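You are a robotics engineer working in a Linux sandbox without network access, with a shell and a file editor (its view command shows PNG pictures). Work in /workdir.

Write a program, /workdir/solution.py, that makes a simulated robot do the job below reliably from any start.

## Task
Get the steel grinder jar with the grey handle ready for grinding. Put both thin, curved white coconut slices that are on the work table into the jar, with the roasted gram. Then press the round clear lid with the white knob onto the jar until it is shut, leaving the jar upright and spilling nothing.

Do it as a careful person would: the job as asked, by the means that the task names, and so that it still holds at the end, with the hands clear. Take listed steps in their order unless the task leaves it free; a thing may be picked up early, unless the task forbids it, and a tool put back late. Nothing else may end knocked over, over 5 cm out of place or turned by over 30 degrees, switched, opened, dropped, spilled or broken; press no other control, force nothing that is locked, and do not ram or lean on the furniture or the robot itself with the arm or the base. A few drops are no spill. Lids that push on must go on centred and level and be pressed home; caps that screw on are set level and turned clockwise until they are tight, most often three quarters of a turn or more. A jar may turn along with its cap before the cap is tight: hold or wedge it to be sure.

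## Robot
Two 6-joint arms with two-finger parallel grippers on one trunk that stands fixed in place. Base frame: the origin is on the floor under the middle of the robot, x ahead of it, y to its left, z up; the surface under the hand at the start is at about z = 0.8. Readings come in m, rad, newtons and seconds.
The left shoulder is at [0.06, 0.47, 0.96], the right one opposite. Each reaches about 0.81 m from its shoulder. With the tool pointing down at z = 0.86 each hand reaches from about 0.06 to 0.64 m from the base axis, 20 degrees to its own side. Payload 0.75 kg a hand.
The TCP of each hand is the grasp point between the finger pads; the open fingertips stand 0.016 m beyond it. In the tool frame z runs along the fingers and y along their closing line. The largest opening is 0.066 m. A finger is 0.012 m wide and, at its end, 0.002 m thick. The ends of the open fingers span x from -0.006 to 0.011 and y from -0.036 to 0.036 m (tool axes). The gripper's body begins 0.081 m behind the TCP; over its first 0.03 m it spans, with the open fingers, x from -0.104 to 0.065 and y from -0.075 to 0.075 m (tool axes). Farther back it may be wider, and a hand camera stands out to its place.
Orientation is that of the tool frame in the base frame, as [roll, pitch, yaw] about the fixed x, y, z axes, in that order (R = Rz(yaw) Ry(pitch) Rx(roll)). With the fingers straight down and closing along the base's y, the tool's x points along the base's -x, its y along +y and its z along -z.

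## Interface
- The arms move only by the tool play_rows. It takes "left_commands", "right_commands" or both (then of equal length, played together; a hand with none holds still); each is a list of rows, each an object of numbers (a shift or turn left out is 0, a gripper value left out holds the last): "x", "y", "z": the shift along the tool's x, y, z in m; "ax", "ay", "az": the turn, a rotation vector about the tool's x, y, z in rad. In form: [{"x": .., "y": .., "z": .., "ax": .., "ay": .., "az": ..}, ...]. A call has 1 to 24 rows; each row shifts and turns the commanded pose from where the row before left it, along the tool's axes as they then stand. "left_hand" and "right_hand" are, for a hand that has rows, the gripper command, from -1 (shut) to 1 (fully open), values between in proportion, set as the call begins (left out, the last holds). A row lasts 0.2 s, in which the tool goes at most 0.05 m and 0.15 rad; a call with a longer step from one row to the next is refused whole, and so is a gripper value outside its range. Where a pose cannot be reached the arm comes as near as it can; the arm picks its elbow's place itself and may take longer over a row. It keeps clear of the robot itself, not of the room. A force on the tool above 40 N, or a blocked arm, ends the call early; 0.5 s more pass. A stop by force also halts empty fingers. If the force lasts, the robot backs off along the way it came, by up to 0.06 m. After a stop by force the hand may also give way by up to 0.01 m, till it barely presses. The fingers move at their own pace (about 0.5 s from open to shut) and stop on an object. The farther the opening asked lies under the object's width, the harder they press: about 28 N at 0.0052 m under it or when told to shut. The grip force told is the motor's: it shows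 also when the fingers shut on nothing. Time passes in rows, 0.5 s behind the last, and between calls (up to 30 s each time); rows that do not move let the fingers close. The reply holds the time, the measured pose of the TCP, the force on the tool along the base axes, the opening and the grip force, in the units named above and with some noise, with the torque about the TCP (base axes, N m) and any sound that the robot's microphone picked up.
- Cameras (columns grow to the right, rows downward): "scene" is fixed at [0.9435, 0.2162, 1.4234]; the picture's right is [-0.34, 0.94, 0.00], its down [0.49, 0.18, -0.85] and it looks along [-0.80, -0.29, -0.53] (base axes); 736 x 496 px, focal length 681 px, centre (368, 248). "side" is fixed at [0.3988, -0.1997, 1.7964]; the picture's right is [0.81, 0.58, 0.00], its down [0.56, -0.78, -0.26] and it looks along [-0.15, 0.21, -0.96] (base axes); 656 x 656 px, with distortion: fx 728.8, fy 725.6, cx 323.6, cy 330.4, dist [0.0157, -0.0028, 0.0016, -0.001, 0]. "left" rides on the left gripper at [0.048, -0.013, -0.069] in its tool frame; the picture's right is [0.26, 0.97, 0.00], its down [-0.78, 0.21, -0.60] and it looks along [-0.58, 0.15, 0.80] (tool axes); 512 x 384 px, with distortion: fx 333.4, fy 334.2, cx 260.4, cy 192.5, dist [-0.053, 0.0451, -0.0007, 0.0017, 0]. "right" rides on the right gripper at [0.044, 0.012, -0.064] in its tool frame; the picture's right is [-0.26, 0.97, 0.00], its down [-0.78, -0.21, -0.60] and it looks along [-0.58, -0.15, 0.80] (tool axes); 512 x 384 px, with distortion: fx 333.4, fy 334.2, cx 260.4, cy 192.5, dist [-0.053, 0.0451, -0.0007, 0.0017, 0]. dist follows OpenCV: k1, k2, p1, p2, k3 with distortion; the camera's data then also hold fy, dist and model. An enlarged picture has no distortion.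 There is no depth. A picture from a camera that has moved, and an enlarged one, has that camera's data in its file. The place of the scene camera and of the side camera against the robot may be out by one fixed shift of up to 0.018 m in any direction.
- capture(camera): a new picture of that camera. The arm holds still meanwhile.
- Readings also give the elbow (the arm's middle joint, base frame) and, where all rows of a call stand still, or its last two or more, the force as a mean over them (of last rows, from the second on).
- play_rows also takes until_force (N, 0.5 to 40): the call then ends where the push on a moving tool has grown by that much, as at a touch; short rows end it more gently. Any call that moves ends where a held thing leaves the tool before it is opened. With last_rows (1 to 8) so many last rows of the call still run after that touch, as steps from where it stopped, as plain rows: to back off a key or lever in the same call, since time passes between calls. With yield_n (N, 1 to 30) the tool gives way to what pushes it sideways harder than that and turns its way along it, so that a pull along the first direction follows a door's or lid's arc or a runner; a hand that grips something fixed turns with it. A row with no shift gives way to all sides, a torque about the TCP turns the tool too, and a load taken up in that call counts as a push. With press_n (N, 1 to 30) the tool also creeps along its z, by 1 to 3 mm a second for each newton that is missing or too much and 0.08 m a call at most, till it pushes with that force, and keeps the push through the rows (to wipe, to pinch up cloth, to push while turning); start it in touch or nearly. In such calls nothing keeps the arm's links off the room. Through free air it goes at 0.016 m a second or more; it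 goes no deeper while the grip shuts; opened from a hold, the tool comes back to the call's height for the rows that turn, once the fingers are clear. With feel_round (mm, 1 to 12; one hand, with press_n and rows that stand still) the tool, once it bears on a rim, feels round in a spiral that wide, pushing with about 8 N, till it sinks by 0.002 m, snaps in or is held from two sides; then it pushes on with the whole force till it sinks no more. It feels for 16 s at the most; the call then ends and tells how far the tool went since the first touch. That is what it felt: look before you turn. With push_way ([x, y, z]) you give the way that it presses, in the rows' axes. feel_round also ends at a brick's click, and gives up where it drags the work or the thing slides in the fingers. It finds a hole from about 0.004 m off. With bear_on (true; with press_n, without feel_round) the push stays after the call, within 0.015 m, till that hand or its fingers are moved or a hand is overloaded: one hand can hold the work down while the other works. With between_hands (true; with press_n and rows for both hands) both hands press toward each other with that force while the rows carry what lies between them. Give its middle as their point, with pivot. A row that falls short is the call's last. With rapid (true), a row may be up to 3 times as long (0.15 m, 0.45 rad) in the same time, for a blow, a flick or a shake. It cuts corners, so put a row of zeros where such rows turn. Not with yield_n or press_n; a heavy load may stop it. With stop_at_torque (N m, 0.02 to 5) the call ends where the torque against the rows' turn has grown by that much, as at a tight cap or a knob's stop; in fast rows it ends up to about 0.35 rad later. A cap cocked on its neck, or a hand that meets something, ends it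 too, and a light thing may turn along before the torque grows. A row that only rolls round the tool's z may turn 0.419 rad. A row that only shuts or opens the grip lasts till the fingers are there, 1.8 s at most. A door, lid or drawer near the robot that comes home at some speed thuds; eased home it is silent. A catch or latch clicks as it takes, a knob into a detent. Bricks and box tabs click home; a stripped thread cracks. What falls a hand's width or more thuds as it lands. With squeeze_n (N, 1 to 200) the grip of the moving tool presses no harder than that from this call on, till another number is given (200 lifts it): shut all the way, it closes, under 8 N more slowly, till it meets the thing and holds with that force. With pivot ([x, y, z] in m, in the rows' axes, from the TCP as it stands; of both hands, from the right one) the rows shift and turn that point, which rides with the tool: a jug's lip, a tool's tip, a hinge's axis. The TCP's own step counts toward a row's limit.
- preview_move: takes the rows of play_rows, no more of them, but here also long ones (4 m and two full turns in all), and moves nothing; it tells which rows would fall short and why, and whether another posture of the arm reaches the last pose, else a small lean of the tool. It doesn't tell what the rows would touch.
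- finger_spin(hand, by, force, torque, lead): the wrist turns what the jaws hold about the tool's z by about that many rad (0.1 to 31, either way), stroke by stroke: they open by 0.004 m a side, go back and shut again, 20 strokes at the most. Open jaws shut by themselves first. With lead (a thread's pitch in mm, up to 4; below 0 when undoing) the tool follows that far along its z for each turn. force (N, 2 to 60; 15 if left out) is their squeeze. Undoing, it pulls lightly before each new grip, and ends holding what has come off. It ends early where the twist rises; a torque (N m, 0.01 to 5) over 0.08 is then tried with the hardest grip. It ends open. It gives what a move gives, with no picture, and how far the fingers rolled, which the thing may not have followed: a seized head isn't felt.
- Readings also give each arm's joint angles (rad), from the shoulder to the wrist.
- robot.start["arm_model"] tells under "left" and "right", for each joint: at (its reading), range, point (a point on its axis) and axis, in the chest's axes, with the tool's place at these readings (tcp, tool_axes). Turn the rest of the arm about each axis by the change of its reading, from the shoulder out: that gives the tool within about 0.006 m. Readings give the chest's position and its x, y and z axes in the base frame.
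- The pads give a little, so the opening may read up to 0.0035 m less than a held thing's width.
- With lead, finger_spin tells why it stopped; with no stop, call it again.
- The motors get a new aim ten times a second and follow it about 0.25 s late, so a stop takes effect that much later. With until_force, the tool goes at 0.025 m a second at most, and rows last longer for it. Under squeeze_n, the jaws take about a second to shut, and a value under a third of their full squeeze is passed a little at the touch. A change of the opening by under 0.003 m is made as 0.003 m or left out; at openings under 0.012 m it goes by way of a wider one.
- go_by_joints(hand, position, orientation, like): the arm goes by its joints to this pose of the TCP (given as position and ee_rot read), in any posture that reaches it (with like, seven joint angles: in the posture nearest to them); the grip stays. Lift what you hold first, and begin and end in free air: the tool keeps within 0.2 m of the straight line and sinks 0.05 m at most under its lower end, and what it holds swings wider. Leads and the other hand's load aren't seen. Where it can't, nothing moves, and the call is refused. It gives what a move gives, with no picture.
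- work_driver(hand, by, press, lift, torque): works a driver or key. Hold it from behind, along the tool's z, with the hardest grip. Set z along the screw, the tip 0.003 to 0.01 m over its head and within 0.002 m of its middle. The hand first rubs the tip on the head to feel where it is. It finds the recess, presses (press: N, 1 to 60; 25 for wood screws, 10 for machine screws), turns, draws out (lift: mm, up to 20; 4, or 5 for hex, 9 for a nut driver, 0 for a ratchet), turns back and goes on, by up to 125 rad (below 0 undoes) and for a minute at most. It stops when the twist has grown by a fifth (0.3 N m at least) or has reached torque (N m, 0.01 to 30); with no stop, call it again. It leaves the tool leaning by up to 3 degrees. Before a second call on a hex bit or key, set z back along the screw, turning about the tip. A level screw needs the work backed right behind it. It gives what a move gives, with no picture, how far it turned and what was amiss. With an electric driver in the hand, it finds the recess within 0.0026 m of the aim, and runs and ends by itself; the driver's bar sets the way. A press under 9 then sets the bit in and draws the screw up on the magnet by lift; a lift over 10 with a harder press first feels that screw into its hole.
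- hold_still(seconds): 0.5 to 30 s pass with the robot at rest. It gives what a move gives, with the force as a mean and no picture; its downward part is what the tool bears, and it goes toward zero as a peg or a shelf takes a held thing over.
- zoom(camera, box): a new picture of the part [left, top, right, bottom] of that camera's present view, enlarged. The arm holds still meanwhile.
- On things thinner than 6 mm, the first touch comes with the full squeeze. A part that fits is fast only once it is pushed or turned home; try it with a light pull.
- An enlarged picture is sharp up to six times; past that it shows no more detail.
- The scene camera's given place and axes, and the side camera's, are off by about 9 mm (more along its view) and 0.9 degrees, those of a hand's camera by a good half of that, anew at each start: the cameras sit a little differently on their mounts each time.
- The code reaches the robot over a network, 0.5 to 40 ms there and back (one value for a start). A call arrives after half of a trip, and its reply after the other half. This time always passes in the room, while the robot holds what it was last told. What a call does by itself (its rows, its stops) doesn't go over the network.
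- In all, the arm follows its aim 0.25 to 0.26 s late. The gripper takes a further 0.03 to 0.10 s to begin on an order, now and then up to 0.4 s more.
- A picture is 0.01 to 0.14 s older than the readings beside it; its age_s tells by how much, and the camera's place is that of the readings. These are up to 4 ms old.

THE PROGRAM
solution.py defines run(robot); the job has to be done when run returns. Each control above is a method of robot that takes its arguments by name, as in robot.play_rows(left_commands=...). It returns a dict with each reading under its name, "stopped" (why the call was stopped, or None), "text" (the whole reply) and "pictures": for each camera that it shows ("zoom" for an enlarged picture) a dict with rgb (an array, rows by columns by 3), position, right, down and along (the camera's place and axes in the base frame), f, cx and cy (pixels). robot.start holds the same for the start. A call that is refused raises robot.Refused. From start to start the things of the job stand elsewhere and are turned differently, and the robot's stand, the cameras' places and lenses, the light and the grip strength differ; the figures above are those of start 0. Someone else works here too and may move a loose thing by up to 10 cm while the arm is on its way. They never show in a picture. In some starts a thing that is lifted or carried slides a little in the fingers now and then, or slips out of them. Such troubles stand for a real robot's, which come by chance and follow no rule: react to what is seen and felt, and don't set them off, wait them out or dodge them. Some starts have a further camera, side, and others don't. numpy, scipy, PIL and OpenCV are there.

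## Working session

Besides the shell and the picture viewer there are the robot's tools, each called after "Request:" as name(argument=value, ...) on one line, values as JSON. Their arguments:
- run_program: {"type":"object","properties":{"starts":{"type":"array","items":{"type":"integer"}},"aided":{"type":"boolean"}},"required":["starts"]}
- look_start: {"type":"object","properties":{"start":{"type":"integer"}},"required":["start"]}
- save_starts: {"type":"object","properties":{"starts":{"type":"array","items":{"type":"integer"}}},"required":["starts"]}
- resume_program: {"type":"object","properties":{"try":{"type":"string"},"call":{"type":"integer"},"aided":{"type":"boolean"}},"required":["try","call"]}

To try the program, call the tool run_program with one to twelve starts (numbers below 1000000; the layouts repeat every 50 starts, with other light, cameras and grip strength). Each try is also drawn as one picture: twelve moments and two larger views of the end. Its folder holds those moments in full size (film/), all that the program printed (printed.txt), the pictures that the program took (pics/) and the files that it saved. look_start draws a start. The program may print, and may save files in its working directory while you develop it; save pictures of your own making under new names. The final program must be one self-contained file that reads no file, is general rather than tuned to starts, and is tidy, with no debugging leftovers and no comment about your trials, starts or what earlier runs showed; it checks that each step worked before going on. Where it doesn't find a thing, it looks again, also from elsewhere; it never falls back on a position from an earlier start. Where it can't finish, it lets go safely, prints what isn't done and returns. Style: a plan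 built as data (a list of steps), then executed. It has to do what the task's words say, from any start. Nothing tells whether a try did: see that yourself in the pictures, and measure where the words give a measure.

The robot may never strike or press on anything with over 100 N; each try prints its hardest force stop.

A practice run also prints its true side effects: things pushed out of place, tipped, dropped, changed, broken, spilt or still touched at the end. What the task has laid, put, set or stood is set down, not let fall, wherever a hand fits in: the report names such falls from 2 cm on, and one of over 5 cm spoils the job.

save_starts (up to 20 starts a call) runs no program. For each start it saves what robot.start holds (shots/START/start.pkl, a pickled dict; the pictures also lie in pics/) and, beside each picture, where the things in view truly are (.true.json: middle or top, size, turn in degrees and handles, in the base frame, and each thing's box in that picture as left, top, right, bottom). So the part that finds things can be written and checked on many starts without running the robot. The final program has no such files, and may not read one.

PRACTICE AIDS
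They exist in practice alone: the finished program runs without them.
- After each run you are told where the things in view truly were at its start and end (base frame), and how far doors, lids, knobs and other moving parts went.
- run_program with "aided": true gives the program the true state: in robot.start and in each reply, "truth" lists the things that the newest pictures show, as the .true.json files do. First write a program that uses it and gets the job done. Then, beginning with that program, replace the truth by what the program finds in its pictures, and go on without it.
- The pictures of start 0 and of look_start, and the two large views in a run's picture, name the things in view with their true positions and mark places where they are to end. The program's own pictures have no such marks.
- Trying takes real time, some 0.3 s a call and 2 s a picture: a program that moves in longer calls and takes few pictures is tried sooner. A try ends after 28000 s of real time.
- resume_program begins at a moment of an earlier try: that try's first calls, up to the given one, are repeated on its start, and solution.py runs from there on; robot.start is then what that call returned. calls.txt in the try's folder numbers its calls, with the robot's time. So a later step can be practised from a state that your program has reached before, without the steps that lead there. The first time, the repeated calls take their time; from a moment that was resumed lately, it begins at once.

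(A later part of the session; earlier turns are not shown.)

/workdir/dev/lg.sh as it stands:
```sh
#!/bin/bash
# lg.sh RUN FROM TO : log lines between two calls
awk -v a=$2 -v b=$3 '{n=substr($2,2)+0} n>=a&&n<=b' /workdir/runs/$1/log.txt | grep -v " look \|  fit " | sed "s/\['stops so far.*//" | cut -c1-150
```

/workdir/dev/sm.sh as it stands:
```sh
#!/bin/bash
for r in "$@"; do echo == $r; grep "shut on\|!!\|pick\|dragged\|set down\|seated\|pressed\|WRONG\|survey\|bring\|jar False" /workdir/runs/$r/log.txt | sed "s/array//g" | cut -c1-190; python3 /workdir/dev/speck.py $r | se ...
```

```bash
cd /workdir && cat dev/src/4_calib.py; for s in 0 3 5 6 8 9 11 12 13 18; do echo "=== $s"; cat runs/032_start$s/printed.txt | head -40; done
```

```text
# ------------------------------------------------------------------------------- calibration

def find_mount(arm, views):
    """Shifts the camera's mount so that the open fingertips lie where the pictures show them."""
    grey = cv2.resize(np.mean([view.rgb.mean(-1) for view in views], 0), None, fx=4, fy=4)
    dark, light = np.percentile(grey, 10), np.percentile(grey[:len(grey) // 2], 30)
    mask = cv2.morphologyEx((grey < 0.55 * dark + 0.45 * light).astype(np.uint8), cv2.MORPH_OPEN, np.ones((5, 5)))
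    labels, count = ndimage.label(mask)
    fingers = np.argsort(np.bincount(labels.ravel())[1:])[-2:] + 1
    if count < 2:
        raise Trouble(f"the {arm.name} camera does not show its fingers")
    blobs = [(np.argwhere(labels == label)[:, ::-1] + 0.5) / 4 - 0.5 for label in fingers]
    blobs.sort(key=lambda blob: blob[:, 0].mean())
    rays, corners = [], []
    for side, blob in zip((-1, 1), blobs):
        tip = blob[np.argmax(blob @ [-side * 0.6, -0.8])]
        ray = arm.mount[:3, :3] @ views[0].rays(tip[None])[0]
        rays.append(np.cross(np.eye(3), ray / np.linalg.norm(ray)))
        corners.append(rays[-1] @ [FINGER_SECTIONS[0][2], side * views[0].opening / 2, FINGERTIP[2]])
    position = np.linalg.lstsq(np.vstack(rays), np.concatenate(corners), rcond=None)[0]
    if np.linalg.norm(position - arm.told_mount[:3, 3]) > 0.03:
        raise Trouble(f"the {arm.name} camera does not show its fingertips")
    arm.mount = frame(arm.mount[:3, :3], position)


@dataclass
class Grain:
    """The marks in the table's grain that one picture shows."""
    rays: np.ndarray
    looks: np.ndarray

    @classmethod
    def of(cls, view):
        grid = Grid.around(view.pose[:2, 3] + 0.6 * view.pose[:2, 2] * (view.pose[2, 3] - TABLE),
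                           min(0.35, 1.3 * (view.pose[2, 3] - TABLE)), 0.001)
        rgb, seen = view.from_above(grid, TABLE)
        grey = rgb.mean(-1)
        level = masked_blur(grey, seen, 10)
        detail = np.clip(128 + 250 * seen * (grey - level) / (level + 10), 0, 255).astype(np.uint8)
        sift = cv2.SIFT_create(2000, contrastThreshold=0.02)
        marks = sift.detect(detail, cv2.erode(seen.astype(np.uint8), np.ones((9, 9))))
        marks = list({mark.pt: mark for mark in marks}.values())
        if not marks:
            return cls(np.zeros((0, 3)), np.zeros((0, 128), np.float32))
        for mark in marks:
            mark.angle = 0.0
        marks, looks = sift.compute(detail, marks)
        spots = grid.xy([np.array(mark.pt) - 0.25 for mark in marks])
        return cls(view.rays(view.pixels(np.c_[spots, np.full(len(spots), TABLE)])), looks)


def on_table(camera, rays):
    """Where rays meet the table, and how that changes with a shift and a turn of the camera."""
    rays = rays @ camera[:3, :3].T
    reach = rays * ((TABLE - camera[2, 3]) / rays[:, 2:])
    slide = np.eye(3)[:2] - (rays[:, :2] / rays[:, 2:])[:, :, None] * UP
    swing = np.cross(np.eye(3), reach[:, None, :]).transpose(0, 2, 1)
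    return camera[:2, 3] + reach[:, :2], np.concatenate([slide, slide @ swing], 2)


def match_grain(spots, looks, other_spots, other_looks, radius):
    """The index pairs of marks that look alike and lie within `radius` of each other."""
    if min(len(spots), len(other_spots)) < 12:
        return np.zeros((2, 0), int)
    near = cKDTree(spots).sparse_distance_matrix(cKDTree(other_spots), radius, output_type="ndarray")
    likeness = np.zeros((len(spots), len(other_spots)), np.float32)
    likeness[near["i"], near["j"]] = (looks @ other_looks.T)[near["i"], near["j"]] / 512 ** 2
    first = np.flatnonzero(likeness.max(1) > 0.85)
    second = likeness[first].argmax(1)
    if len(first) < 12:
        return np.zeros((2, 0), int)
    agree = cv2.findHomography(spots[first] * 1000, other_spots[second] * 1000, cv2.RANSAC, 1.5)[1].ravel() > 0
    return np.array([first, second])[:, agree & (agree.sum() >= 20)]


class TableMap:
    """The table's grain, by which the arms are calibrated and later pictures are placed."""

    WOBBLE = np.repeat([0.001, 0.0015], 3)      # of a single picture about the arm's model
    NOISE = 0.0006

    def __init__(self, shots):
        """Fits the errors of the arms so that all `shots`, (arm, view) each, agree on the grain."""
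        grains = [Grain.of(view) for _, view in shots]
        spots = [on_table(view.pose, grain.rays)[0] for (_, view), grain in zip(shots, grains)]
        links = []
        for i in range(len(shots)):
            for j in range(i):
                pairs = match_grain(spots[i], grains[i].looks, spots[j], grains[j].looks, 0.08)
                pairs = pairs[:, ::pairs.shape[1] // 80 + 1]
                if pairs.size:
                    links.append(((i, grains[i].rays[pairs[0]]), (j, grains[j].rays[pairs[1]])))
        self.links = len(links)
        self.adjust(shots, links)
        self.spots = np.vstack([on_table(view.pose, grain.rays)[0] for (_, view), grain in zip(shots, grains)])
        self.looks = np.vstack([grain.looks for grain in grains])

    def adjust(self, shots, links):
        arms = list(dict.fromkeys(arm for arm, _ in shots))
        each = len(Arm.ERROR_SPREAD)
        spread = np.r_[np.tile(Arm.ERROR_SPREAD, len(arms)), np.tile(self.WOBBLE, len(shots))]
        values = np.zeros(len(spread))
        for tolerance in (100, 30, 10, 4, 2, 2, 2, None):
            slopes = []
            for index, (arm, view) in enumerate(shots):
                own = each * arms.index(arm) + np.arange(each)
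                wobble = each * len(arms) + 6 * index + np.arange(6)
                arm.errors = values[own]
                arm.locate(view)
                slope = np.zeros((6, len(values)))
                for column, errors in zip(own, arm.errors + 1e-5 * np.eye(each)):
                    slope[:, column] = gap(view.pose, arm.modelled(view.joints, errors) @ arm.camera_mount(errors)) / 1e-5
                slope[:, wobble] = np.eye(6)
                slopes.append(slope)
                self.shift(view, values[wobble])
            if tolerance is None:
                break
            normal, pull = np.diag(spread ** -2), -values / spread ** 2
            self.misses = []
            for (i, rays), (j, other_rays) in links:
                here, by_here = on_table(shots[i][1].pose, rays)
                there, by_there = on_table(shots[j][1].pose, other_rays)
                miss = (here - there) / self.NOISE
                self.misses.append(np.median(np.linalg.norm(miss, axis=1)))
                weight = np.repeat(1 / (1 + (miss ** 2).sum(1) / tolerance ** 2), 2)
                local = np.concatenate([by_here, -by_there], 2).reshape(-1, 12) / self.NOISE
                both = np.vstack([slopes[i], slopes[j]])
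                normal += both.T @ (local.T * weight @ local) @ both
                pull -= both.T @ (local.T @ (weight * miss.ravel()))
            values = values + np.linalg.solve(normal, pull)
        self.values = values

    @staticmethod
    def shift(view, change):
        motion = nudge(change, view.pose[:3, 3].copy())
        view.pose, view.hand = motion @ view.pose, motion @ view.hand

    def settle(self, view):
        """Moves a new picture the little that makes it fit the grain; tells whether it could."""
        grain = Grain.of(view)
        spots = on_table(view.pose, grain.rays)[0]
        if len(spots) < 12:
            return False
        near = np.flatnonzero(cKDTree(spots).query(self.spots, distance_upper_bound=0.01)[0] < 0.01)
        first, second = match_grain(spots, grain.looks, self.spots[near], self.looks[near], 0.01)
        self.matched = len(first)
        if not len(first):
            return False
        noise = self.NOISE * max(1.0, np.sqrt(len(first) / 80))

        def misses(change):
            camera = nudge(change, view.pose[:3, 3]) @ view.pose
            miss = on_table(camera, grain.rays[first])[0] - self.spots[near[second]]
            return np.r_[miss.ravel() / noise, change / (1.5 * self.WOBBLE)]

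        self.shift(view, least_squares(misses, np.zeros(6), x_scale=self.WOBBLE).x)
        return True


=== 0
coconut slice0.05 # 71 
   [ 0  2 12] t8 w5.9 g7
   up14 [ 0  3 11] t9 w5.9 g7
   wait [ 0  2 11] t8 w5.9 g6
   up [ 0  2 11] t9 w6.3 g7
   wait [-1  3 12] t8 w6.3 g7
   leg [ 0  3 10] t8 w6.3 g7
   leg [ 0  2 11] t9 w6.3 g7
   leg [ 0  3 10] t9 w5.9 g7
   leg [ 0  2 11] t15 w5.9 g6
   leg [ 0  2 10] t16 w5.9 g6
   leg [-1  2 11] t15 w5.9 g6
coconut slice0.04 # 107 
   [-1  7 13] t6 w8.5 g11
   up14 [-1  7 13] t5 w8.5 g11
   wait [-1  7 13] t5 w8.5 g12
   up [-1  7 12] t6 w8.5 g12
   wait [ 0  8 12] t6 w8.5 g11
   FAIL in row 15 (right hand): the held thing left the tool; 
grinder jar lid # 142 
   [ 3  3 20] t0 w27.4 g28
   up14 [ 3  3 20] t0 w27.4 g28
   wait [ 3  3 20] t0 w27.4 g28
   up [ 3  4 20] t0 w27.4 g28
   wait [ 2  3 20] t0 w27.4 g29
   leg [ 3  4 18] t1 w27.4 g28
   leg [ 3  3 20] t1 w27.4 g28
   leg [ 4  3 19] t0 w27.4 g28
   leg [ 2  3 19] t1 w27.4 g28
   leg [ 3  4 18] t0 w27.4 g28
   leg [ 3  3 20] t1 w27.4 g28
   leg [ 3  4 19] t0 w27.4 g28
   leg [ 4  3 20] t1 w27.4 g28
=== 3
coconut slice0.05 # 78 
   [-6  6 10] t12 w7.0 g6
   up14 [-7  6 10] t12 w7.0 g6
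   wait [-7  6 10] t13 w7.0 g6
   up [-7  6 11] t12 w7.0 g7
   wait [-6  6 10] t13 w7.0 g7
   leg [-6  2  9] t13 w7.0 g7
   leg [-6  6 11] t11 w7.0 g7
   leg [-8  2 10] t14 w6.8 g6
   leg [-6  6 11] t12 w6.8 g6
   leg [-7  2 10] t14 w6.8 g6
   leg [-6  6 11] t12 w6.8 g6
coconut slice0.04 # 120 
   [ 11 -13  12] t7 w9.0 g10
   up14 [ 11 -12  13] t8 w9.0 g10
   wait [ 11 -13  12] t8 w9.0 g10
   up [ 11 -13  12] t8 w9.0 g10
   wait [ 11 -13  12] t8 w9.0 g10
   leg [ 14 -12  12] t8 w8.8 g10
   leg [ 11 -13  13] t8 w8.8 g10
   leg [ 14 -11  12] t8 w8.8 g10
   leg [ 11 -13  13] t8 w8.8 g10
   leg [ 14 -12  12] t8 w8.8 g9
   leg [ 12 -13  12] t8 w8.8 g9
grinder jar lid # 160 
   [-7  0 21] t0 w28.0 g25
   up14 [-8  1 20] t1 w28.0 g26
   wait [-8  0 21] t0 w28.0 g25
   up [-8  1 21] t0 w28.0 g25
   wait [-7  0 21] t0 w28.0 g25
   leg [-9  4 20] t1 w28.0 g25
   leg [-8  1 21] t1 w28.0 g26
   leg [-9  4 20] t1 w28.0 g25
   leg [-8  0 20] t1 w28.0 g25
   leg [-9  4 21] t0 w28.0 g25
   leg [-8  1 21] t1 w28.0 g25
   leg [-9  4 20] t0 w27.8 g25
   leg [-8  1 20] t1 w27.8 g25
=== 5
the right arm was stopped in row 1 (right hand): the force on the tool passed its limit at 40 N (the readings are from after the stop); the commanded pose is now the measured one
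coconut slice0.04 # 90 
   [ 4 -6 13] t10 w9.2 g5
   up14 [ 4 -7 12] t11 w9.2 g5
   wait [ 4 -7 12] t10 w9.2 g6
   up [ 4 -6 12] t11 w9.2 g5
   wait [ 4 -6 11] t10 w9.2 g5
   leg [ 4 -6 12] t10 w9.2 g5
   FAIL in row 7 (right hand): the held thing left the tool; t
Traceback (most recent call last):
  File "solution.py", line 1516, in run
    try: _run(robot)
         ~~~~^^^^^^^
  File "solution.py", line 1551, in _exp
    arm,g=job.take_lid(); job.other(arm).park(); P=arm.pose.copy()
          ~~~~~~~~~~~~^^
  File "solution.py", line 1312, in take_lid
    lid = fit_band([self.approach(arm, grasp)], LID_RING, self.lid, 3)
                    ~~~~~~~~~~~~~^^^^^^^^^^^^
  File "solution.py", line 1144, in approach
    if open_jar_near and not self.check_jar(arm):
                             ~~~~~~~~~~~~~~^^^^^
  File "solution.py", line 1457, in g
    try: r=f(*a,**k)
           ~^^^^^^^^
  File "solution.py", line 1118, in check_jar
    raise Trouble("the jar is no longer in sight")
<run_path>.Trouble: the jar is no longer in sight
=== 6
coconut slice0.05 # 67 
   [-2  7 11] t23 w7.5 g11
   up14 [-2  8 11] t23 w7.5 g11
   wait [-2  8 10] t23 w7.5 g11
   up [-2  8 10] t23 w7.5 g11
   wait [-3  8 10] t22 w7.5 g11
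   FAIL in row 14 (right hand): the held thing left the tool; 
coconut slice0.04 # 101 
   [ 3 -4 10] t28 w8.2 g7
   up14 [1 1 6] t94 w2.4 g13
   wait [1 2 6] t94 w2.4 g13
   up [0 3 5] t94 w2.4 g13
   wait [0 2 5] t94 w2.4 g13
   leg [-3  3  5] t93 w2.4 g12
   leg [-1  2  6] t95 w2.4 g13
   leg [-3  3  5] t93 w2.4 g13
   leg [0 2 5] t95 w2.4 g12
   leg [-4  3  6] t93 w2.4 g13
   leg [-2  3  6] t95 w2.4 g12
grinder jar lid # 144 
   [ 2  4 21] t0 w27.9 g34
   up14 [ 2  5 21] t1 w27.9 g33
   wait [ 1  5 21] t0 w27.9 g33
   up [ 1  5 21] t0 w27.9 g33
   wait [ 1  4 20] t0 w27.9 g32
   leg [ 2  4 20] t1 w27.9 g33
   leg [ 1  5 21] t1 w27.9 g34
   leg [ 1  4 20] t1 w27.5 g33
   leg [ 1  5 20] t0 w27.5 g33
   leg [ 2  4 19] t1 w27.5 g34
   leg [ 1  4 21] t1 w27.5 g33
   leg [ 1  4 20] t1 w27.5 g33
   leg [ 2  4 21] t0 w27.5 g32
=== 8
coconut slice0.05 # 69 
   [11 -9 12] t14 w8.0 g11
   up14 [11 -9 11] t13 w8.0 g11
   wait [ 11 -10  11] t13 w8.0 g10
   up [ 11 -10  11] t12 w8.0 g10
   wait [ 10 -10  11] t13 w8.0 g10
   leg [ 10 -10  10] t14 w8.0 g11
   leg [ 10 -10  10] t12 w8.0 g11
   leg [ 10 -10  10] t13 w8.0 g10
   leg [ 11 -10  10] t11 w8.0 g10
   leg [ 10 -10  10] t12 w8.0 g10
   leg [ 10 -10  10] t11 w8.0 g10
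coconut slice0.04 # 102 
   [ 10 -10  12] t8 w8.8 g12
   up14 [ 10 -10  13] t7 w8.8 g11
   wait [ 10 -10  12] t8 w8.8 g12
   FAIL in row 12 (right hand): the held thing left the tool; 
grinder jar lid # 135 
   [ 0  1 21] t0 w28.0 g28
   up14 [ 0  1 21] t1 w28.0 g28
   wait [ 0  1 20] t0 w28.0 g28
   up [ 0  2 21] t0 w28.0 g28
   wait [-1  1 21] t1 w28.0 g28
   leg [ 0  2 19] t1 w28.0 g28
   leg [ 0  2 20] t1 w28.0 g28
   leg [ 0  1 19] t1 w28.0 g28
   leg [-1  1 20] t1 w28.0 g28
   leg [ 0  1 20] t1 w28.0 g28
   leg [ 0  1 20] t0 w28.0 g28
   leg [-1  2 19] t1 w28.0 g28
   leg [ 0  1 20] t1 w28.0 g28
=== 9
coconut slice0.05 # 72 
   [ 1  4 13] t31 w7.2 g10
   up14 [ 2  4 12] t31 w7.2 g9
   wait [ 2  4 12] t31 w7.2 g9
   up [ 2  4 12] t31 w7.2 g9
   wait [ 2  4 12] t31 w7.2 g10
   leg [ 2  2 10] t31 w7.2 g8
   leg [ 2  4 12] t32 w7.2 g9
   leg [ 2  3 10] t31 w7.2 g10
   leg [ 2  4 12] t31 w7.2 g10
   leg [ 1  2 11] t31 w7.2 g9
   leg [ 2  4 12] t31 w7.2 g9
the fingers closed to 8 mm, with 15 N
grinder jar lid # 146 
   [ 5  2 21] t1 w28.1 g33
   up14 [ 6  0 22] t0 w28.1 g33
   wait [ 5  0 21] t0 w28.1 g33
   up [ 6  0 22] t0 w28.1 g33
   wait [ 5  0 21] t0 w28.1 g33
   leg [ 6  0 21] t1 w28.1 g32
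   leg [ 6  0 22] t1 w28.1 g33
   leg [ 6  0 21] t1 w28.1 g33
   leg [ 6  0 22] t1 w28.1 g33
   leg [ 6  0 21] t1 w28.1 g33
   leg [ 6  0 21] t1 w28.1 g33
   leg [ 6  0 21] t0 w28.1 g32
   leg [ 6  0 22] t1 w28.1 g32
=== 11
coconut slice0.05 # 70 
   [ 2  3 10] t12 w6.3 g9
   up14 [ 3  3 10] t13 w6.3 g8
   wait [ 3  3 10] t13 w6.3 g8
   up [4 3 9] t13 w6.3 g9
   wait [3 3 9] t12 w6.3 g8
   leg [ 4  3 10] t12 w6.3 g9
   leg [ 3  3 10] t13 w6.3 g9
   leg [4 3 9] t12 w6.3 g8
   leg [ 3  3 10] t13 w6.3 g8
   leg [4 3 9] t13 w6.3 g8
   leg [ 3  3 10] t13 w6.3 g8
coconut slice0.04 # 110 
   [ 6  6 13] t8 w6.0 g7
   FAIL in row 5 (right hand): the held thing left the tool; t
Traceback (most recent call last):
  File "solution.py", line 1516, in run
    try: _run(robot)
         ~~~~^^^^^^^
  File "solution.py", line 1551, in _exp
    arm,g=job.take_lid(); job.other(arm).park(); P=arm.pose.copy()
          ~~~~~~~~~~~~^^
  File "solution.py", line 1312, in take_lid
    lid = fit_band([self.approach(arm, grasp)], LID_RING, self.lid, 3)
                    ~~~~~~~~~~~~~^^^^^^^^^^^^
  File "solution.py", line 1144, in approach
    if open_jar_near and not self.check_jar(arm):
                             ~~~~~~~~~~~~~~^^^^^
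  File "solution.py", line 1457, in g
    try: r=f(*a,**k)
           ~^^^^^^^^
  File "solution.py", line 1118, in check_jar
    raise Trouble("the jar is no longer in sight")
<run_path>.Trouble: the jar is no longer in sight
=== 12
coconut slice0.05 # 62 
   [-2  1 11] t6 w7.2 g8
   FAIL in row 5 (right hand): the held thing left the tool; t
coconut slice0.04 # 98 
   [-3  6 12] t8 w8.9 g11
   up14 [-3  6 12] t8 w8.9 g12
   wait [-3  6 12] t8 w8.9 g11
   up [-4  5 12] t8 w8.9 g11
   wait [-3  5 12] t8 w8.7 g11
   leg [-2  4 11] t8 w8.9 g11
   leg [-4  6 11] t7 w8.7 g11
   leg [-3  4 12] t8 w8.9 g11
   leg [-3  5 12] t8 w8.7 g11
   leg [-3  4 12] t8 w8.7 g11
   leg [-3  5 12] t7 w8.7 g11
grinder jar lid # 139 
   [-1  6 20] t0 w27.8 g33
   up14 [ 0  6 20] t1 w27.8 g33
   wait [-1  6 20] t0 w27.8 g33
   up [ 0  7 21] t0 w27.8 g33
   wait [-1  6 20] t0 w27.8 g32
   leg [ 0  7 21] t0 w27.8 g33
   leg [ 0  6 21] t1 w27.8 g33
   leg [ 0  6 21] t0 w27.8 g33
   leg [ 0  6 21] t1 w27.8 g33
   leg [ 1  5 20] t0 w27.8 g33
   leg [ 0  6 20] t1 w27.8 g33
   leg [ 0  7 21] t0 w27.8 g33
   leg [ 0  7 21] t1 w27.8 g33
=== 13
coconut slice0.05 # 64 
   [ 0  4 13] t22 w7.5 g7
   up14 [ 0  5 13] t23 w7.5 g7
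   wait [-1  5 13] t22 w7.5 g7
   up [-1  5 12] t22 w7.5 g7
   wait [ 0  5 12] t21 w7.5 g7
   FAIL in row 9 (right hand): the held thing left the tool; t
coconut slice0.04 # 93 
   [ 3 -8 13] t8 w9.6 g7
   up14 [ 4 -7 13] t8 w9.6 g7
   wait [ 3 -8 13] t8 w9.6 g7
   up [ 3 -8 12] t8 w9.6 g7
   wait [ 4 -8 12] t8 w9.6 g7
   leg [  2 -12  12] t8 w9.3 g7
   FAIL in row 12 (right hand): the held thing left the tool; 
grinder jar lid # 130 
   [ 6  2 21] t0 w28.4 g25
   up14 [ 6  2 22] t0 w28.4 g25
   wait [ 7  2 23] t0 w28.4 g25
   up [ 6  3 22] t0 w28.4 g25
   wait [ 6  2 23] t0 w28.4 g26
   leg [ 7  1 22] t1 w28.4 g25
   leg [ 6  3 22] t0 w28.4 g25
   leg [ 8  1 22] t1 w28.4 g25
   leg [ 6  3 23] t1 w28.4 g25
   leg [ 8  1 22] t1 w28.4 g25
   leg [ 7  2 22] t1 w28.4 g25
   leg [ 7  1 22] t1 w28.4 g25
   leg [ 6  2 22] t1 w28.4 g25
=== 18
coconut slice0.05 # 72 
   [ 2  4 12] t31 w6.8 g9
   up14 [ 2  3 11] t32 w6.8 g9
   wait [ 2  3 12] t31 w6.8 g9
   up [ 3  4 12] t31 w6.8 g9
   wait [ 3  3 11] t31 w6.8 g9
   leg [ 3  4 12] t31 w6.8 g9
   leg [ 3  3 12] t35 w6.7 g9
   leg [ 3  3 12] t34 w6.7 g8
   leg [ 2  3 12] t36 w6.7 g9
   leg [ 3  3 12] t34 w6.7 g8
   leg [ 3  3 11] t35 w6.7 g8
coconut slice0.04 # 114 
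   [-9  6 12] t9 w9.5 g6
   up14 [-9  7 12] t9 w9.5 g6
   wait [-8  6 12] t9 w9.5 g6
   up [-9  7 12] t9 w9.5 g6
   wait [-9  8 12] t9 w9.5 g6
   FAIL  [ 0.36  -0.38   0.963]
grinder jar lid # 151 
   [ 5 -5 21] t1 w28.3 g33
   up14 [ 6 -5 22] t1 w28.3 g32
   wait [ 5 -5 22] t0 w28.3 g32
   up [ 5 -5 22] t0 w28.3 g33
   wait [ 4 -4 22] t0 w28.3 g33
   leg [ 4 -4 20] t1 w28.1 g33
   leg [ 5 -4 22] t0 w28.1 g32
   leg [ 4 -4 21] t1 w28.1 g33
   leg [ 4 -5 22] t0 w28.1 g33
   leg [ 3 -4 21] t1 w28.1 g32
   leg [ 5 -5 22] t0 w28.1 g33
   leg [ 4 -3 21] t1 w28.1 g33
   leg [ 4 -5 22] t0 w28.1 g32
```

```bash
cd /workdir && for s in 0 5 6 8 13 12 11; do echo "=== $s"; grep -n -B4 -A5 "held thing left" runs/032_start$s/log.txt | sed "s/\['stops so far.*//" | cut -c1-210; done; ls runs/032_start0; cat runs/032_start0/calls.txt | sed -n 105,116p | cut -c1-300
```

```text
=== 0
140- 245.3 #105      r [ 275.9 -124.   964. ] F [ 0.2 -0.2 -9.8] w 0.0085 g 11.6  
141- 245.3 #105       truth coconut slice0.043 [ 0.283 -0.125  0.952] 6 91.0
142- 250.7 #106      r [ 276.3 -123.6  966.4] F [ 3.2  3.7 -5.5] w 0.0085 g 11.3  
143- 250.7 #106       truth coconut slice0.043 [ 0.284 -0.124  0.954] 6 91.0
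144: 254.6 #107      r [ 333.  -293.3  966.6] F [-0.2 -0.2  0.6] w 0.0 g 12.7 stopped in row 15 (right hand): the held thing left the tool; the commanded pose is now the measured one ['heard: thud']
145- 254.6 #107       truth coconut slice0.043 [ 0.441 -0.277  0.803] 8 -13.0
146- 256.3 #108      r [ 332.6 -292.9  966.5] F [4.6 4.1 3.1] w 0.0181 g 0.0  
147- 257.4 #109      r [ 331.7 -293.2  972. ] F [  2.    1.4 -10. ] w 0.0181 g 0.0  
148- 258.6 #110      r [ 331.9 -293.1  989.6] F [ 1.2  1.6 -8.4] w 0.0181 g 0.0  
149- 258.6 #110 pick 0.0s open 0.055 left [391.  194.6 845. ] pitch 0 roll 0 twist -0.1 cost 0.0
=== 5
109- 196.4 #88      r [ 427.2 -165.6  966.4] F [ 3.1  1.9 -7.4] w 0.0092 g 5.2  
110- 196.4 #88       truth coconut slice0.043 [ 0.421 -0.161  0.955] 10 -82.0
111- 200.5 #89      r [ 361.6 -379.4  966.5] F [14.3  6.3  0.8] w 0.0092 g 4.9  
112- 200.5 #89       truth coconut slice0.043 [ 0.356 -0.375  0.955] 10 -82.0
113: 203.0 #90      r [ 378.5 -309.8  969.1] F [3.1 2.7 2.5] w 0.0 g 0.1 stopped in row 7 (right hand): the held thing left the tool; the commanded pose is now the measured one 
114- 203.0 #90       truth coconut slice0.043 [ 0.342 -0.475  0.803] 8 50.0
115- 204.7 #91      r [ 378.5 -309.9  969. ] F [2.7 1.6 1. ] w 0.018 g 0.1  
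116- 205.9 #92      r [ 376.9 -310.5  972.9] F [ -0.3   1.6 -10.7] w 0.018 g 0.0  
117- 207.0 #93      r [ 378.4 -309.9  989.4] F [ 0.5  0.9 -9.7] w 0.018 g 0.0  
118- 207.0 #93 pick 0.0s open 0.055 left [440.5 246.9 845. ] pitch 0 roll 0 twist -0.3 cost 0.0
=== 6
72- 158.3 #65      r [435.5 -92.6 967.4] F [-3.6 -4.2 -8.5] w 0.0075 g 11.4  
73- 158.3 #65       truth coconut slice0.052 [ 0.444 -0.091  0.957] 23 -72.0
74- 163.6 #66      r [436.1 -92.3 969.8] F [ 1.7  1.3 -5.5] w 0.0075 g 11.4  
75- 163.6 #66       truth coconut slice0.052 [ 0.445 -0.091  0.96 ] 22 -72.0
76: 167.3 #67      r [ 387.2 -277.8  968.4] F [-5.1 -2.7 -3.4] w 0.0 g 16.4 stopped in row 14 (right hand): the held thing left the tool; the commanded pose is now the measured one ['heard: thud']
77- 167.3 #67       truth coconut slice0.052 [ 0.432 -0.228  0.803] 154 85.0
78- 169.1 #68      r [ 387.3 -277.6  968.6] F [-3.5 -2.2 -1.6] w 0.018 g 0.0  
79- 170.2 #69      r [ 386.6 -277.8  973.4] F [ 0.3 -0.8 -8.4] w 0.018 g 0.0  
80- 171.4 #70      r [ 387.1 -277.3  988.3] F [ 1.   1.4 -9. ] w 0.018 g 0.2  
81- 171.4 #70 pick 0.0s open 0.022 right [ 290.3 -119.6  816. ] pitch 0 roll 0 twist -1.7 cost 0.0
=== 8
132- 239.6 #100      r [ 507.6 -152.7  818.5] F [-1.7  0.4 -8.8] w 0.0088 g 11.3  
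133- 239.6 #100       truth coconut slice0.043 [ 0.511 -0.166  0.806] 7 75.0
134- 245.0 #101      r [ 508.6 -152.4  821. ] F [10.2  7.4 -6.2] w 0.0088 g 11.9  
135- 245.0 #101       truth coconut slice0.043 [ 0.512 -0.166  0.809] 8 75.0
136: 248.2 #102      r [ 505.3 -155.2  961.7] F [12.7  9.1  5.6] w 0.0 g 10.6 stopped in row 12 (right hand): the held thing left the tool; the commanded pose is now the measured one ['heard: thud']
137- 248.2 #102       truth coconut slice0.043 [ 0.444 -0.216  0.801] 172 -147.0
138- 250.0 #103      r [ 505.1 -155.3  961.4] F [10.6  8.   4.9] w 0.0178 g 0.0  
139- 251.3 #104      r [ 503.5 -156.8  967.1] F [-4.  -2.1 -8.5] w 0.0178 g 0.1  
140- 252.8 #105      r [ 495.9 -161.2 1004.5] F [15.7 11.1  1.5] w 0.0178 g 0.1  
141- 252.8 #105 pick 0.0s open 0.055 left [439.2 149.7 845. ] pitch 0 roll 0 twist -0.1 cost 0.0
=== 13
69- 153.6 #62      r [ 396.7 -206.7  965.7] F [-1.2  0.5 -9.9] w 0.0075 g 7.3  
70- 153.6 #62       truth coconut slice0.052 [ 0.399 -0.202  0.954] 22 -19.0
71- 159.0 #63      r [ 397.6 -206.4  968.1] F [ 3.5  2.9 -4.7] w 0.0075 g 7.2  
72- 159.0 #63       truth coconut slice0.052 [ 0.399 -0.202  0.956] 21 -19.0
73: 161.8 #64      r [ 372.9 -326.5  967.7] F [-0.4 -0.2  0. ] w 0.0 g 12.0 stopped in row 9 (right hand): the held thing left the tool; the commanded pose is now the measured one ['heard: thud']
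74- 161.8 #64       truth coconut slice0.052 [ 0.393 -0.285  0.803] 15 -140.0
75- 163.6 #65      r [ 373.  -326.4  967.7] F [-0.7  0.5  0. ] w 0.018 g 0.1  
76- 164.7 #66      r [ 371.6 -327.   972.8] F [ 1.5  1.  -7.7] w 0.018 g 0.1  
77- 165.9 #67      r [ 372.3 -326.4  989.4] F [ -0.3  -0.3 -10.3] w 0.018 g 0.0  
78- 165.9 #67 pick 0.0s open 0.022 right [453.3 -75.4 816. ] pitch 0 roll 0 twist 0.2 cost 0.2
--
110- 211.1 #91      r [446.5 -81.8 967.2] F [ 2.6  2.6 -5.4] w 0.0096 g 6.6  
111- 211.1 #91       truth coconut slice0.043 [ 0.451 -0.089  0.955] 8 79.0
112- 216.3 #92      r [ 357.7 -377.2  966.9] F [15.3  5.9  2.6] w 0.0093 g 6.7  
113- 216.3 #92       truth coconut slice0.043 [ 0.367 -0.385  0.955] 8 79.0
114: 219.7 #93      r [ 402.  -233.9  965. ] F [-2.2 -0.5 -1.2] w 0.0 g 0.1 stopped in row 12 (right hand): the held thing left the tool; the commanded pose is now the measured one ['heard: thud']
115- 219.7 #93       truth coconut slice0.052 [ 0.393 -0.287  0.803] 15 -148.0
116- 219.7 #93       truth coconut slice0.043 [ 0.516 -0.232  0.801] 172 -165.0
117- 221.4 #94      r [ 402.2 -234.   965.1] F [-4.2 -3.2 -1.3] w 0.018 g 0.1  
118- 222.8 #95      r [ 401.  -234.2  969.5] F [-1.2  0.1 -8.6] w 0.018 g 0.1  
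119- 224.1 #96      r [ 402.6 -234.9  987.8] F [ 0.  -0.3 -9.2] w 0.018 g 0.1  
=== 12
66- 142.4 #60       truth coconut slice0.052 [ 0.449 -0.174  0.804] 7 81.0
67- 142.4 #60 shut on 0.0072 8.5
68- 146.5 #61      l [ 260.8  499.5 1083.8] F [12.5  0.3  6.7] w 0.066 g 0.0  
69- 146.5 #61       truth coconut slice0.052 [ 0.449 -0.174  0.804] 6 80.0
70: 148.3 #62      r [ 447.4 -176.8  821.3] F [-1.6 -0.1  0.2] w 0.0 g 13.8 stopped in row 5 (right hand): the held thing left the tool; the commanded pose is now the measured one 
71- 148.3 #62       truth coconut slice0.052 [ 0.446 -0.176  0.803] 15 87.0
72- 150.1 #63      r [ 447.9 -177.1  821.1] F [7.8 5.4 0.5] w 0.018 g 0.0  
73- 152.4 #64      r [ 446.7 -177.9  870.6] F [ 0.9  1.2 -9.1] w 0.018 g 0.1  
74- 154.7 #65      r [ 446.5 -177.9  990.3] F [ 0.4  1.3 -7.9] w 0.018 g 0.1  
75- 154.7 #65 pick 0.0s open 0.022 right [ 335.2 -122.7  816. ] pitch 0 roll 0 twist 0.4 cost 0.1
=== 11
144- 249.8 #108      r [346.9 -91.7 816.2] F [5.8 8.6 3.3] w 0.006 g 6.9  
145- 249.8 #108       truth coconut slice0.043 [ 0.35  -0.084  0.803] 8 97.0
146- 249.8 #108 shut on 0.006 6.9
147- 253.9 #109      l [ 264.3  501.2 1068.9] F [-7.5 -2.8 -6.9] w 0.066 g 0.1  
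148: 256.1 #110      r [346.9 -92.8 825.4] F [5.5 8.1 1. ] w 0.0 g 26.3 stopped in row 5 (right hand): the held thing left the tool; the commanded pose is now the measured one 
149- 256.1 #110       truth coconut slice0.043 [ 0.337 -0.084  0.802] 175 71.0
150- 258.3 #111      r [346.8 -92.8 825.2] F [5.4 6.3 1.4] w 0.018 g 0.1  
151- 260.6 #112      r [345.6 -95.2 875.1] F [-0.4 -0.1 -8.9] w 0.018 g 0.0  
152- 263.0 #113      r [346.3 -92.3 989.8] F [ 0.8  0.5 -7.8] w 0.018 g 0.1  
153- 263.0 #113 pick 0.0s open 0.055 left [391.1 196.5 845. ] pitch 0 roll 0 twist -0.1 cost 0.0
calls.txt
film
film.png
log.txt
pics
printed.txt
replies.pkl
solution.py
views.pkl
105 245.3 s play_rows
106 250.7 s play_rows
107 254.6 s play_rows
108 256.3 s play_rows
109 257.4 s play_rows
110 258.6 s play_rows
111 264.1 s play_rows
112 268.0 s play_rows
113 268.0 s capture
114 270.1 s play_rows
115 274.8 s play_rows
116 276.1 s play_rows
```

```bash
cd /workdir && grep -h "real time" runs/032_start*/log.txt; dev/lg.sh 032_start11 84 110; echo; tail -22 runs/032_start11/log.txt | cut -c1-170; echo; grep -B14 -A3 "passed its limit" runs/032_start5/log.txt | cut -c1-150
```

```text
 352.0 #151 real time 286.32218742370605 18:54:37
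 280.1 #123 real time 259.2177665233612 18:53:14
 328.3 #148 real time 259.78786420822144 18:54:11
 315.1 #139 real time 298.4045672416687 18:53:52
 355.6 #160 real time 282.37863397598267 18:54:25
 393.4 #169 real time 307.66064739227295 18:55:26
 223.7 #103 real time 207.59869027137756 18:52:22
 357.3 #153 real time 296.6333677768707 18:54:48
 346.5 #144 real time 279.219913482666 18:54:50
 348.2 #155 real time 291.2663941383362 18:53:44
 214.5 #84      r [347.4 -91.9 989.5] F [-0.7 -2.7  1.2] w 0.0225 g 0.1  
 215.7 #85      r [347.4 -90.3 962.4] F [2.2 1.2 5.8] w 0.0225 g 0.0  
 215.7 #87 jar True [283.9  40.9]
 217.8 #88      r [346.7 -91.8 902.9] F [1.4 1.7 5.3] w 0.0225 g 0.0  
 219.5 #89      r [346.5 -91.4 844.6] F [2.2 1.8 5.3] w 0.0225 g 0.1  
 219.5 #90 shows True
 220.9 #91      r [346.3 -91.  826.6] F [1.2 2.  5.5] w 0.0225 g 0.0  
 221.9 #92      r [347.4 -91.6 822.8] F [1.1 2.1 4.6] w 0.0225 g 0.1  
 222.8 #93      r [346.7 -92.3 819.4] F [0.7 0.4 5.9] w 0.0225 g 0.0  
 223.8 #94      r [345.7 -92.  816. ] F [1.3 2.6 4.2] w 0.0225 g 0.0  
 224.9 #95      r [346.1 -92.2 815.1] F [ -9.4 -12.8   3.5] w 0.0225 g 0.4  
 225.9 #96      r [346.8 -92.2 815.2] F [-12.  -14.2   7.2] w 0.0219 g 0.1  
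 226.8 #97      r [347.6 -91.9 815.2] F [-1.9 -1.9 15.3] w 0.0234 g 3.1  
 227.8 #98      r [347.7 -91.9 815.2] F [ 3.9  2.2 18.2] w 0.0234 g 3.7  
 227.8 #98 lowered [ 0.9  0.   1.2  3.3 -2.7  3.9]
 228.9 #99      r [347.1 -92.1 815.2] F [-3.8 -3.3  1.5] w 0.0228 g 1.1  
 231.4 #100      r [346.8 -92.  815.1] F [-4.4 -5.2  1.5] w 0.0087 g 5.1  
 231.4 #100       truth coconut slice0.043 [ 0.35  -0.085  0.804] 10 98.0
 233.4 #101      r [346.4 -92.4 815.1] F [1.1 2.6 1.4] w 0.0216 g 0.0  
 233.4 #101       truth coconut slice0.043 [ 0.35  -0.085  0.803] 8 98.0
 235.8 #102      r [346.5 -92.2 815.2] F [1.7 2.3 2.1] w 0.0081 g 15.3  
 235.8 #102       truth coconut slice0.043 [ 0.35  -0.085  0.803] 9 97.0
 237.5 #103      r [346.5 -92.3 815.2] F [1.5 1.9 0.7] w 0.0219 g 0.0  
 237.5 #103       truth coconut slice0.043 [ 0.35  -0.085  0.803] 7 98.0
 240.0 #104      r [346.4 -92.  815.9] F [1.6 2.4 1.1] w 0.0078 g 11.9  
 240.0 #104       truth coconut slice0.043 [ 0.35  -0.085  0.803] 9 97.0
 241.8 #105      r [346.6 -91.7 815.8] F [2.1 2.3 1.3] w 0.0219 g 0.2  
 241.8 #105       truth coconut slice0.043 [ 0.35  -0.085  0.803] 7 97.0
 244.3 #106      r [346.7 -91.6 815.9] F [2.1 3.4 2.8] w 0.0072 g 18.4  
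 244.3 #106       truth coconut slice0.043 [ 0.35  -0.084  0.803] 8 97.0
 246.7 #107      r [346.7 -91.6 815.9] F [1.  2.7 1.4] w 0.0222 g 0.1  
 246.7 #107       truth coconut slice0.043 [ 0.35  -0.084  0.803] 7 97.0
 249.8 #108      r [346.9 -91.7 816.2] F [5.8 8.6 3.3] w 0.006 g 6.9  
 249.8 #108       truth coconut slice0.043 [ 0.35  -0.084  0.803] 8 97.0
 249.8 #108 shut on 0.006 6.9
 253.9 #109      l [ 264.3  501.2 1068.9] F [-7.5 -2.8 -6.9] w 0.066 g 0.1  
 256.1 #110      r [346.9 -92.8 825.4] F [5.5 8.1 1. ] w 0.0 g 26.3 stopped in row 5 (right hand): the held thing left the tool; the commanded pose is
 256.1 #110       truth coconut slice0.043 [ 0.337 -0.084  0.802] 175 71.0

 249.8 #108 shut on 0.006 6.9
 253.9 #109      l [ 264.3  501.2 1068.9] F [-7.5 -2.8 -6.9] w 0.066 g 0.1  
 256.1 #110      r [346.9 -92.8 825.4] F [5.5 8.1 1. ] w 0.0 g 26.3 stopped in row 5 (right hand): the held thing left the tool; the commanded pose is now the measured on
 256.1 #110       truth coconut slice0.043 [ 0.337 -0.084  0.802] 175 71.0
 258.3 #111      r [346.8 -92.8 825.2] F [5.4 6.3 1.4] w 0.018 g 0.1  
 260.6 #112      r [345.6 -95.2 875.1] F [-0.4 -0.1 -8.9] w 0.018 g 0.0  
 263.0 #113      r [346.3 -92.3 989.8] F [ 0.8  0.5 -7.8] w 0.018 g 0.1  
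 263.0 #113 pick 0.0s open 0.055 left [391.1 196.5 845. ] pitch 0 roll 0 twist -0.1 cost 0.0
 268.4 #114      r [ 302.5 -160.1 1078.3] F [ 9.2 11.7  4.3] w 0.018 g 0.1  
 272.1 #115      r [ 283.6 -195.6 1121. ] F [6.9 7.9 2.3] w 0.018 g 0.0  
 272.1 #116 look 20 right  matched 419 touch [ 0.1 -0.1  0.4  1.3  0.6  0.2]
 274.2 #117      l [ 264.2  501.1 1069.2] F [-2.7  0.3 -1.9] w 0.0549 g 0.1  
 278.8 #118      l [387.2 188.3 996.1] F [-13.   12.1  -5.3] w 0.0549 g 0.0  
 280.1 #119      l [391.5 195.1 968.3] F [ 1.7 -2.3  6.3] w 0.0549 g 0.1  
 280.1 #120 look 21 left  matched 294 touch [-0.8 -0.   0.7  0.4  0.5  0.2]
 280.1 #121 look 22 right zoom 3.0 matched 294 touch [ 0.1 -0.1  0.4  1.3  0.6  0.2]
 280.1 #121   fit 2 jar 2 None
 280.1 #122 look 23 right  matched 431 touch [ 0.1  0.3  0.4  1.2  0.2 -0.3]
 280.1 #123 look 24 right zoom 3.0 matched 431 touch [ 0.1  0.3  0.4  1.2  0.2 -0.3]
 280.1 #123   fit 2 jar 2 None
 280.1 #123 !! check_jar the jar is no longer in sight
 280.1 #123 real time 259.2177665233612 18:53:14

 131.2 #50 shows True
 132.8 #51      r [483.2 -80.2 823.4] F [-0.1  0.6  4.1] w 0.0221 g 0.1  
 133.8 #52      r [484.3 -79.9 822.3] F [-18.8 -17.4   0.8] w 0.0221 g 0.1  
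 135.1 #53      r [485.1 -79.9 819.4] F [ 7.1  6.5 -2.4] w 0.0221 g 0.1  
 136.7 #54      r [484.4 -79.9 815.6] F [13.3 11.3  6.6] w 0.0221 g 0.1  
 137.6 #55      r [484.6 -80.1 815.7] F [-22.  -22.5   0.9] w 0.0221 g 0.0  
 138.5 #56      r [485.  -79.1 815.7] F [4.9 3.4 8.3] w 0.0223 g 0.4  
 139.5 #57      r [485.1 -79.  815.7] F [ 6.5  5.5 10.4] w 0.0223 g 1.1  
 139.5 #57 lowered [ 0.9  0.5  1.7  2.8 -2.8 -1.1]
 140.6 #58      r [484.5 -78.8 816.6] F [6.  6.3 1.4] w 0.0221 g 0.0  
 143.2 #59      r [484.9 -78.9 816.8] F [1.8 2.4 1.6] w 0.007 g 5.0  
 143.2 #59       truth coconut slice0.052 [ 0.481 -0.078  0.804] 9 108.0
 144.9 #60      r [485.  -79.  816.7] F [0.5 2.8 0.6] w 0.0221 g 0.0  
 144.9 #60       truth coconut slice0.052 [ 0.481 -0.078  0.803] 15 107.0
 146.5 #61      r [485.5 -79.1 819.2] F [-5.6 -6.5  0.1] w 0.0004 g 0.1 stopped in row 1 (right hand): the force on the tool passed its limit at 40 N 
 146.5 #61       truth coconut slice0.052 [ 0.483 -0.077  0.803] 14 107.0
 146.5 #61 !! shut_on the right arm was stopped in row 1 (right hand): the force on the tool passed its limit at 40 N (the readings are from after the
 148.9 #62      r [479.9 -84.3 865.3] F [-2.1 -1.4 -9.8] w 0.0004 g 0.0  
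 148.9 #62       truth coconut slice0.052 [ 0.483 -0.077  0.803] 15 107.0
 151.4 #63      r [ 453.1 -106.8  988.4] F [-0.9 -0.3 -8.8] w 0.0004 g 0.0  
```

```bash
cd /workdir && dev/lg.sh 032_start9 85 125; tail -12 runs/032_start5/log.txt | cut -c1-170; grep survey runs/032_start{5,11}/log.txt | cut -c1-250
```

```text
 218.7 #86      r [ 467.  -124.6  994.3] F [16.4 12.3  2.2] w 0.022 g 0.0  
 222.7 #87      r [ 378.9 -194.3  994.8] F [15.1 12.3  3.7] w 0.022 g 0.0  
 224.2 #88      r [ 375.6 -197.1  963.4] F [1.3 0.7 6.2] w 0.022 g 0.1  
 224.2 #90 jar True [379.5  88.2]
 226.4 #91      r [ 374.7 -197.6  902.9] F [1.2 0.7 5.2] w 0.022 g 0.1  
 228.2 #92      r [ 377.5 -195.8  842.7] F [2.3 2.4 6. ] w 0.022 g 0.0  
 228.2 #93 shows True
 229.6 #94      r [ 376.4 -195.7  827.3] F [3.4 1.5 7. ] w 0.022 g 0.0  
 230.5 #95      r [ 375.8 -195.2  824. ] F [1.8 3.  6.1] w 0.022 g 0.1  
 231.5 #96      r [ 375.8 -197.5  821.3] F [4.3 2.5 6.2] w 0.022 g 0.1  
 232.4 #97      r [ 374.6 -196.5  817.1] F [-6.5 -5.5  4.8] w 0.022 g 0.1  
 233.4 #98      r [ 376.4 -196.8  815.5] F [ 2.2  2.3 10. ] w 0.0224 g 0.2  
 234.3 #99      r [ 376.5 -196.8  815.5] F [-2.3 -1.2 12. ] w 0.0224 g 0.4  
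 235.2 #100      r [ 376.5 -196.7  815.5] F [-1.   0.2 15.8] w 0.0224 g 1.2  
 236.2 #101      r [ 376.6 -196.6  815.5] F [ 4.1  3.3 20. ] w 0.0228 g 2.1  
 236.2 #101 lowered [ 0.5  0.2  1.5  1.6 -2.5 -1.2]
 237.3 #102      r [ 376.4 -196.8  815.6] F [-3.2 -1.4 -0.5] w 0.022 g 0.0  
 239.8 #103      r [ 376.7 -197.7  815.7] F [-6.5 -4.3  1.8] w 0.0084 g 12.2  
 239.8 #103       truth coconut slice0.043 [ 0.379 -0.192  0.804] 12 167.0
 242.4 #104      r [ 376.4 -198.   815.8] F [-2.9 -3.3 -1. ] w 0.0217 g 0.2  
 242.4 #104       truth coconut slice0.043 [ 0.379 -0.192  0.803] 8 167.0
 244.8 #105      r [ 376.7 -197.8  816. ] F [-2.2 -2.4  0. ] w 0.008 g 14.3  
 244.8 #105       truth coconut slice0.043 [ 0.379 -0.192  0.804] 12 167.0
 246.5 #106      r [ 376.5 -198.   816.2] F [-2.5 -1.9 -2.5] w 0.022 g 0.1  
 246.5 #106       truth coconut slice0.043 [ 0.379 -0.192  0.803] 8 167.0
 248.8 #107      r [ 377.3 -197.2  816.1] F [1.8 2.  1.1] w 0.008 g 13.6  
 248.8 #107       truth coconut slice0.043 [ 0.38  -0.191  0.803] 11 166.0
 250.5 #108      r [ 377.2 -197.4  816. ] F [2.3 1.4 1. ] w 0.022 g 0.2  
 250.5 #108       truth coconut slice0.043 [ 0.38  -0.191  0.803] 8 167.0
 253.1 #109      r [ 377.  -197.6  816.3] F [-1.5 -0.6  1.2] w 0.0076 g 17.0  
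 253.1 #109       truth coconut slice0.043 [ 0.379 -0.192  0.804] 16 167.0
 254.6 #110      r [ 377.  -197.6  816.3] F [-1.8 -2.5  0. ] w 0.0217 g 0.0  
 254.6 #110       truth coconut slice0.043 [ 0.38  -0.192  0.803] 7 168.0
 256.9 #111      r [ 377.1 -197.6  816.4] F [-2.9 -2.8  1.1] w 0.0076 g 14.8  
 256.9 #111       truth coconut slice0.043 [ 0.38  -0.192  0.803] 11 167.0
 258.7 #112      r [ 377.2 -197.5  816.5] F [-1.8 -2.2  0.7] w 0.0217 g 0.1  
 258.7 #112       truth coconut slice0.043 [ 0.38  -0.192  0.803] 7 167.0
 258.7 #112 !! shut_on the fingers closed to 8 mm, with 15 N
 261.0 #113      r [ 375.  -201.6  867.5] F [ -1.6   1.1 -10. ] w 0.0217 g 0.0  
 261.0 #113       truth coconut slice0.043 [ 0.379 -0.192  0.803] 7 168.0
 263.5 #114      r [ 377.4 -197.3  989.8] F [  0.9   0.7 -10.4] w 0.0217 g 0.0  
 263.5 #114 pick 0.0s open 0.055 left [440.1 243.4 845. ] pitch 0 roll 0 twist -1.0 cost 0.0
 268.9 #115      r [ 378.2 -150.6 1114.7] F [-3.7 -1.4 -8.9] w 0.0217 g 0.0  
 270.3 #116      r [ 378.1 -150.  1119.1] F [-2.8 -1.3 -8.8] w 0.0217 g 0.0  
 272.2 #118      l [ 318.7  310.7 1112.2] F [-6.9  1.7 -6.5] w 0.0551 g 0.0  
 275.1 #119      l [439.6 239.9 989.7] F [-13.6   7.6  -4.1] w 0.0551 g 0.1  
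 276.3 #120      l [439.8 242.6 968.8] F [ 0.8 -2.   6.4] w 0.0551 g 0.0  
 276.3 #122 jar True [378.9  89.5]
 278.4 #123      l [439.4 243.5 918.3] F [ 2.  -1.4  6.5] w 0.0551 g 0.1  
 279.9 #124      l [439.6 244.2 873.3] F [ 2.2 -1.4  5.8] w 0.0551 g 0.2  
 216.1 #96 look 19 right  matched 343 touch [-0.7 -0.8 -0.6  1.4  2.   1.2]
 218.2 #97      l [ 257.4  500.6 1083.9] F [-0.8  1.1 -1.3] w 0.0551 g 0.0  
 222.5 #98      l [440.7 239.5 980.5] F [-15.5   9.4  -5.1] w 0.0551 g 0.1  
 223.7 #99      l [440.6 246.  965.6] F [ 17.4 -11.9   1.8] w 0.0551 g 0.1  
 223.7 #100 look 20 left  matched 104 touch [-1.7  0.1  0.6  1.7  1.8 -0. ]
 223.7 #101 look 21 right zoom 3.0 matched 104 touch [-0.7 -0.8 -0.6  1.4  2.   1.2]
 223.7 #101   fit 2 jar 2 None
 223.7 #102 look 22 right  matched 347 touch [-0.9 -0.7 -0.3  0.7  1.7  0.9]
 223.7 #103 look 23 right zoom 3.0 matched 347 touch [-0.9 -0.7 -0.3  0.7  1.7  0.9]
 223.7 #103   fit 2 jar 2 None
 223.7 #103 !! check_jar the jar is no longer in sight
 223.7 #103 real time 207.59869027137756 18:52:22
runs/032_start5/log.txt: 103.4 #39 survey 8.6s jar [360.8 100.1] 0 lid [439.1 248.4 800. ] [([427.8, -162.3], [18.4, 47.8, 8.2], 0.8), ([482.8, -76.8], [40.0, 55.2, 8.9], 0.6)]
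runs/032_start11/log.txt: 104.2 #39 survey 8.8s jar [283.8  41.5] 4 lid [389.7 198.  800. ] [([345.1, -79.3], [18.4, 47.3, 7.9], 0.71), ([384.4, -188.6], [38.0, 55.3, 8.9], 0.7)]
```

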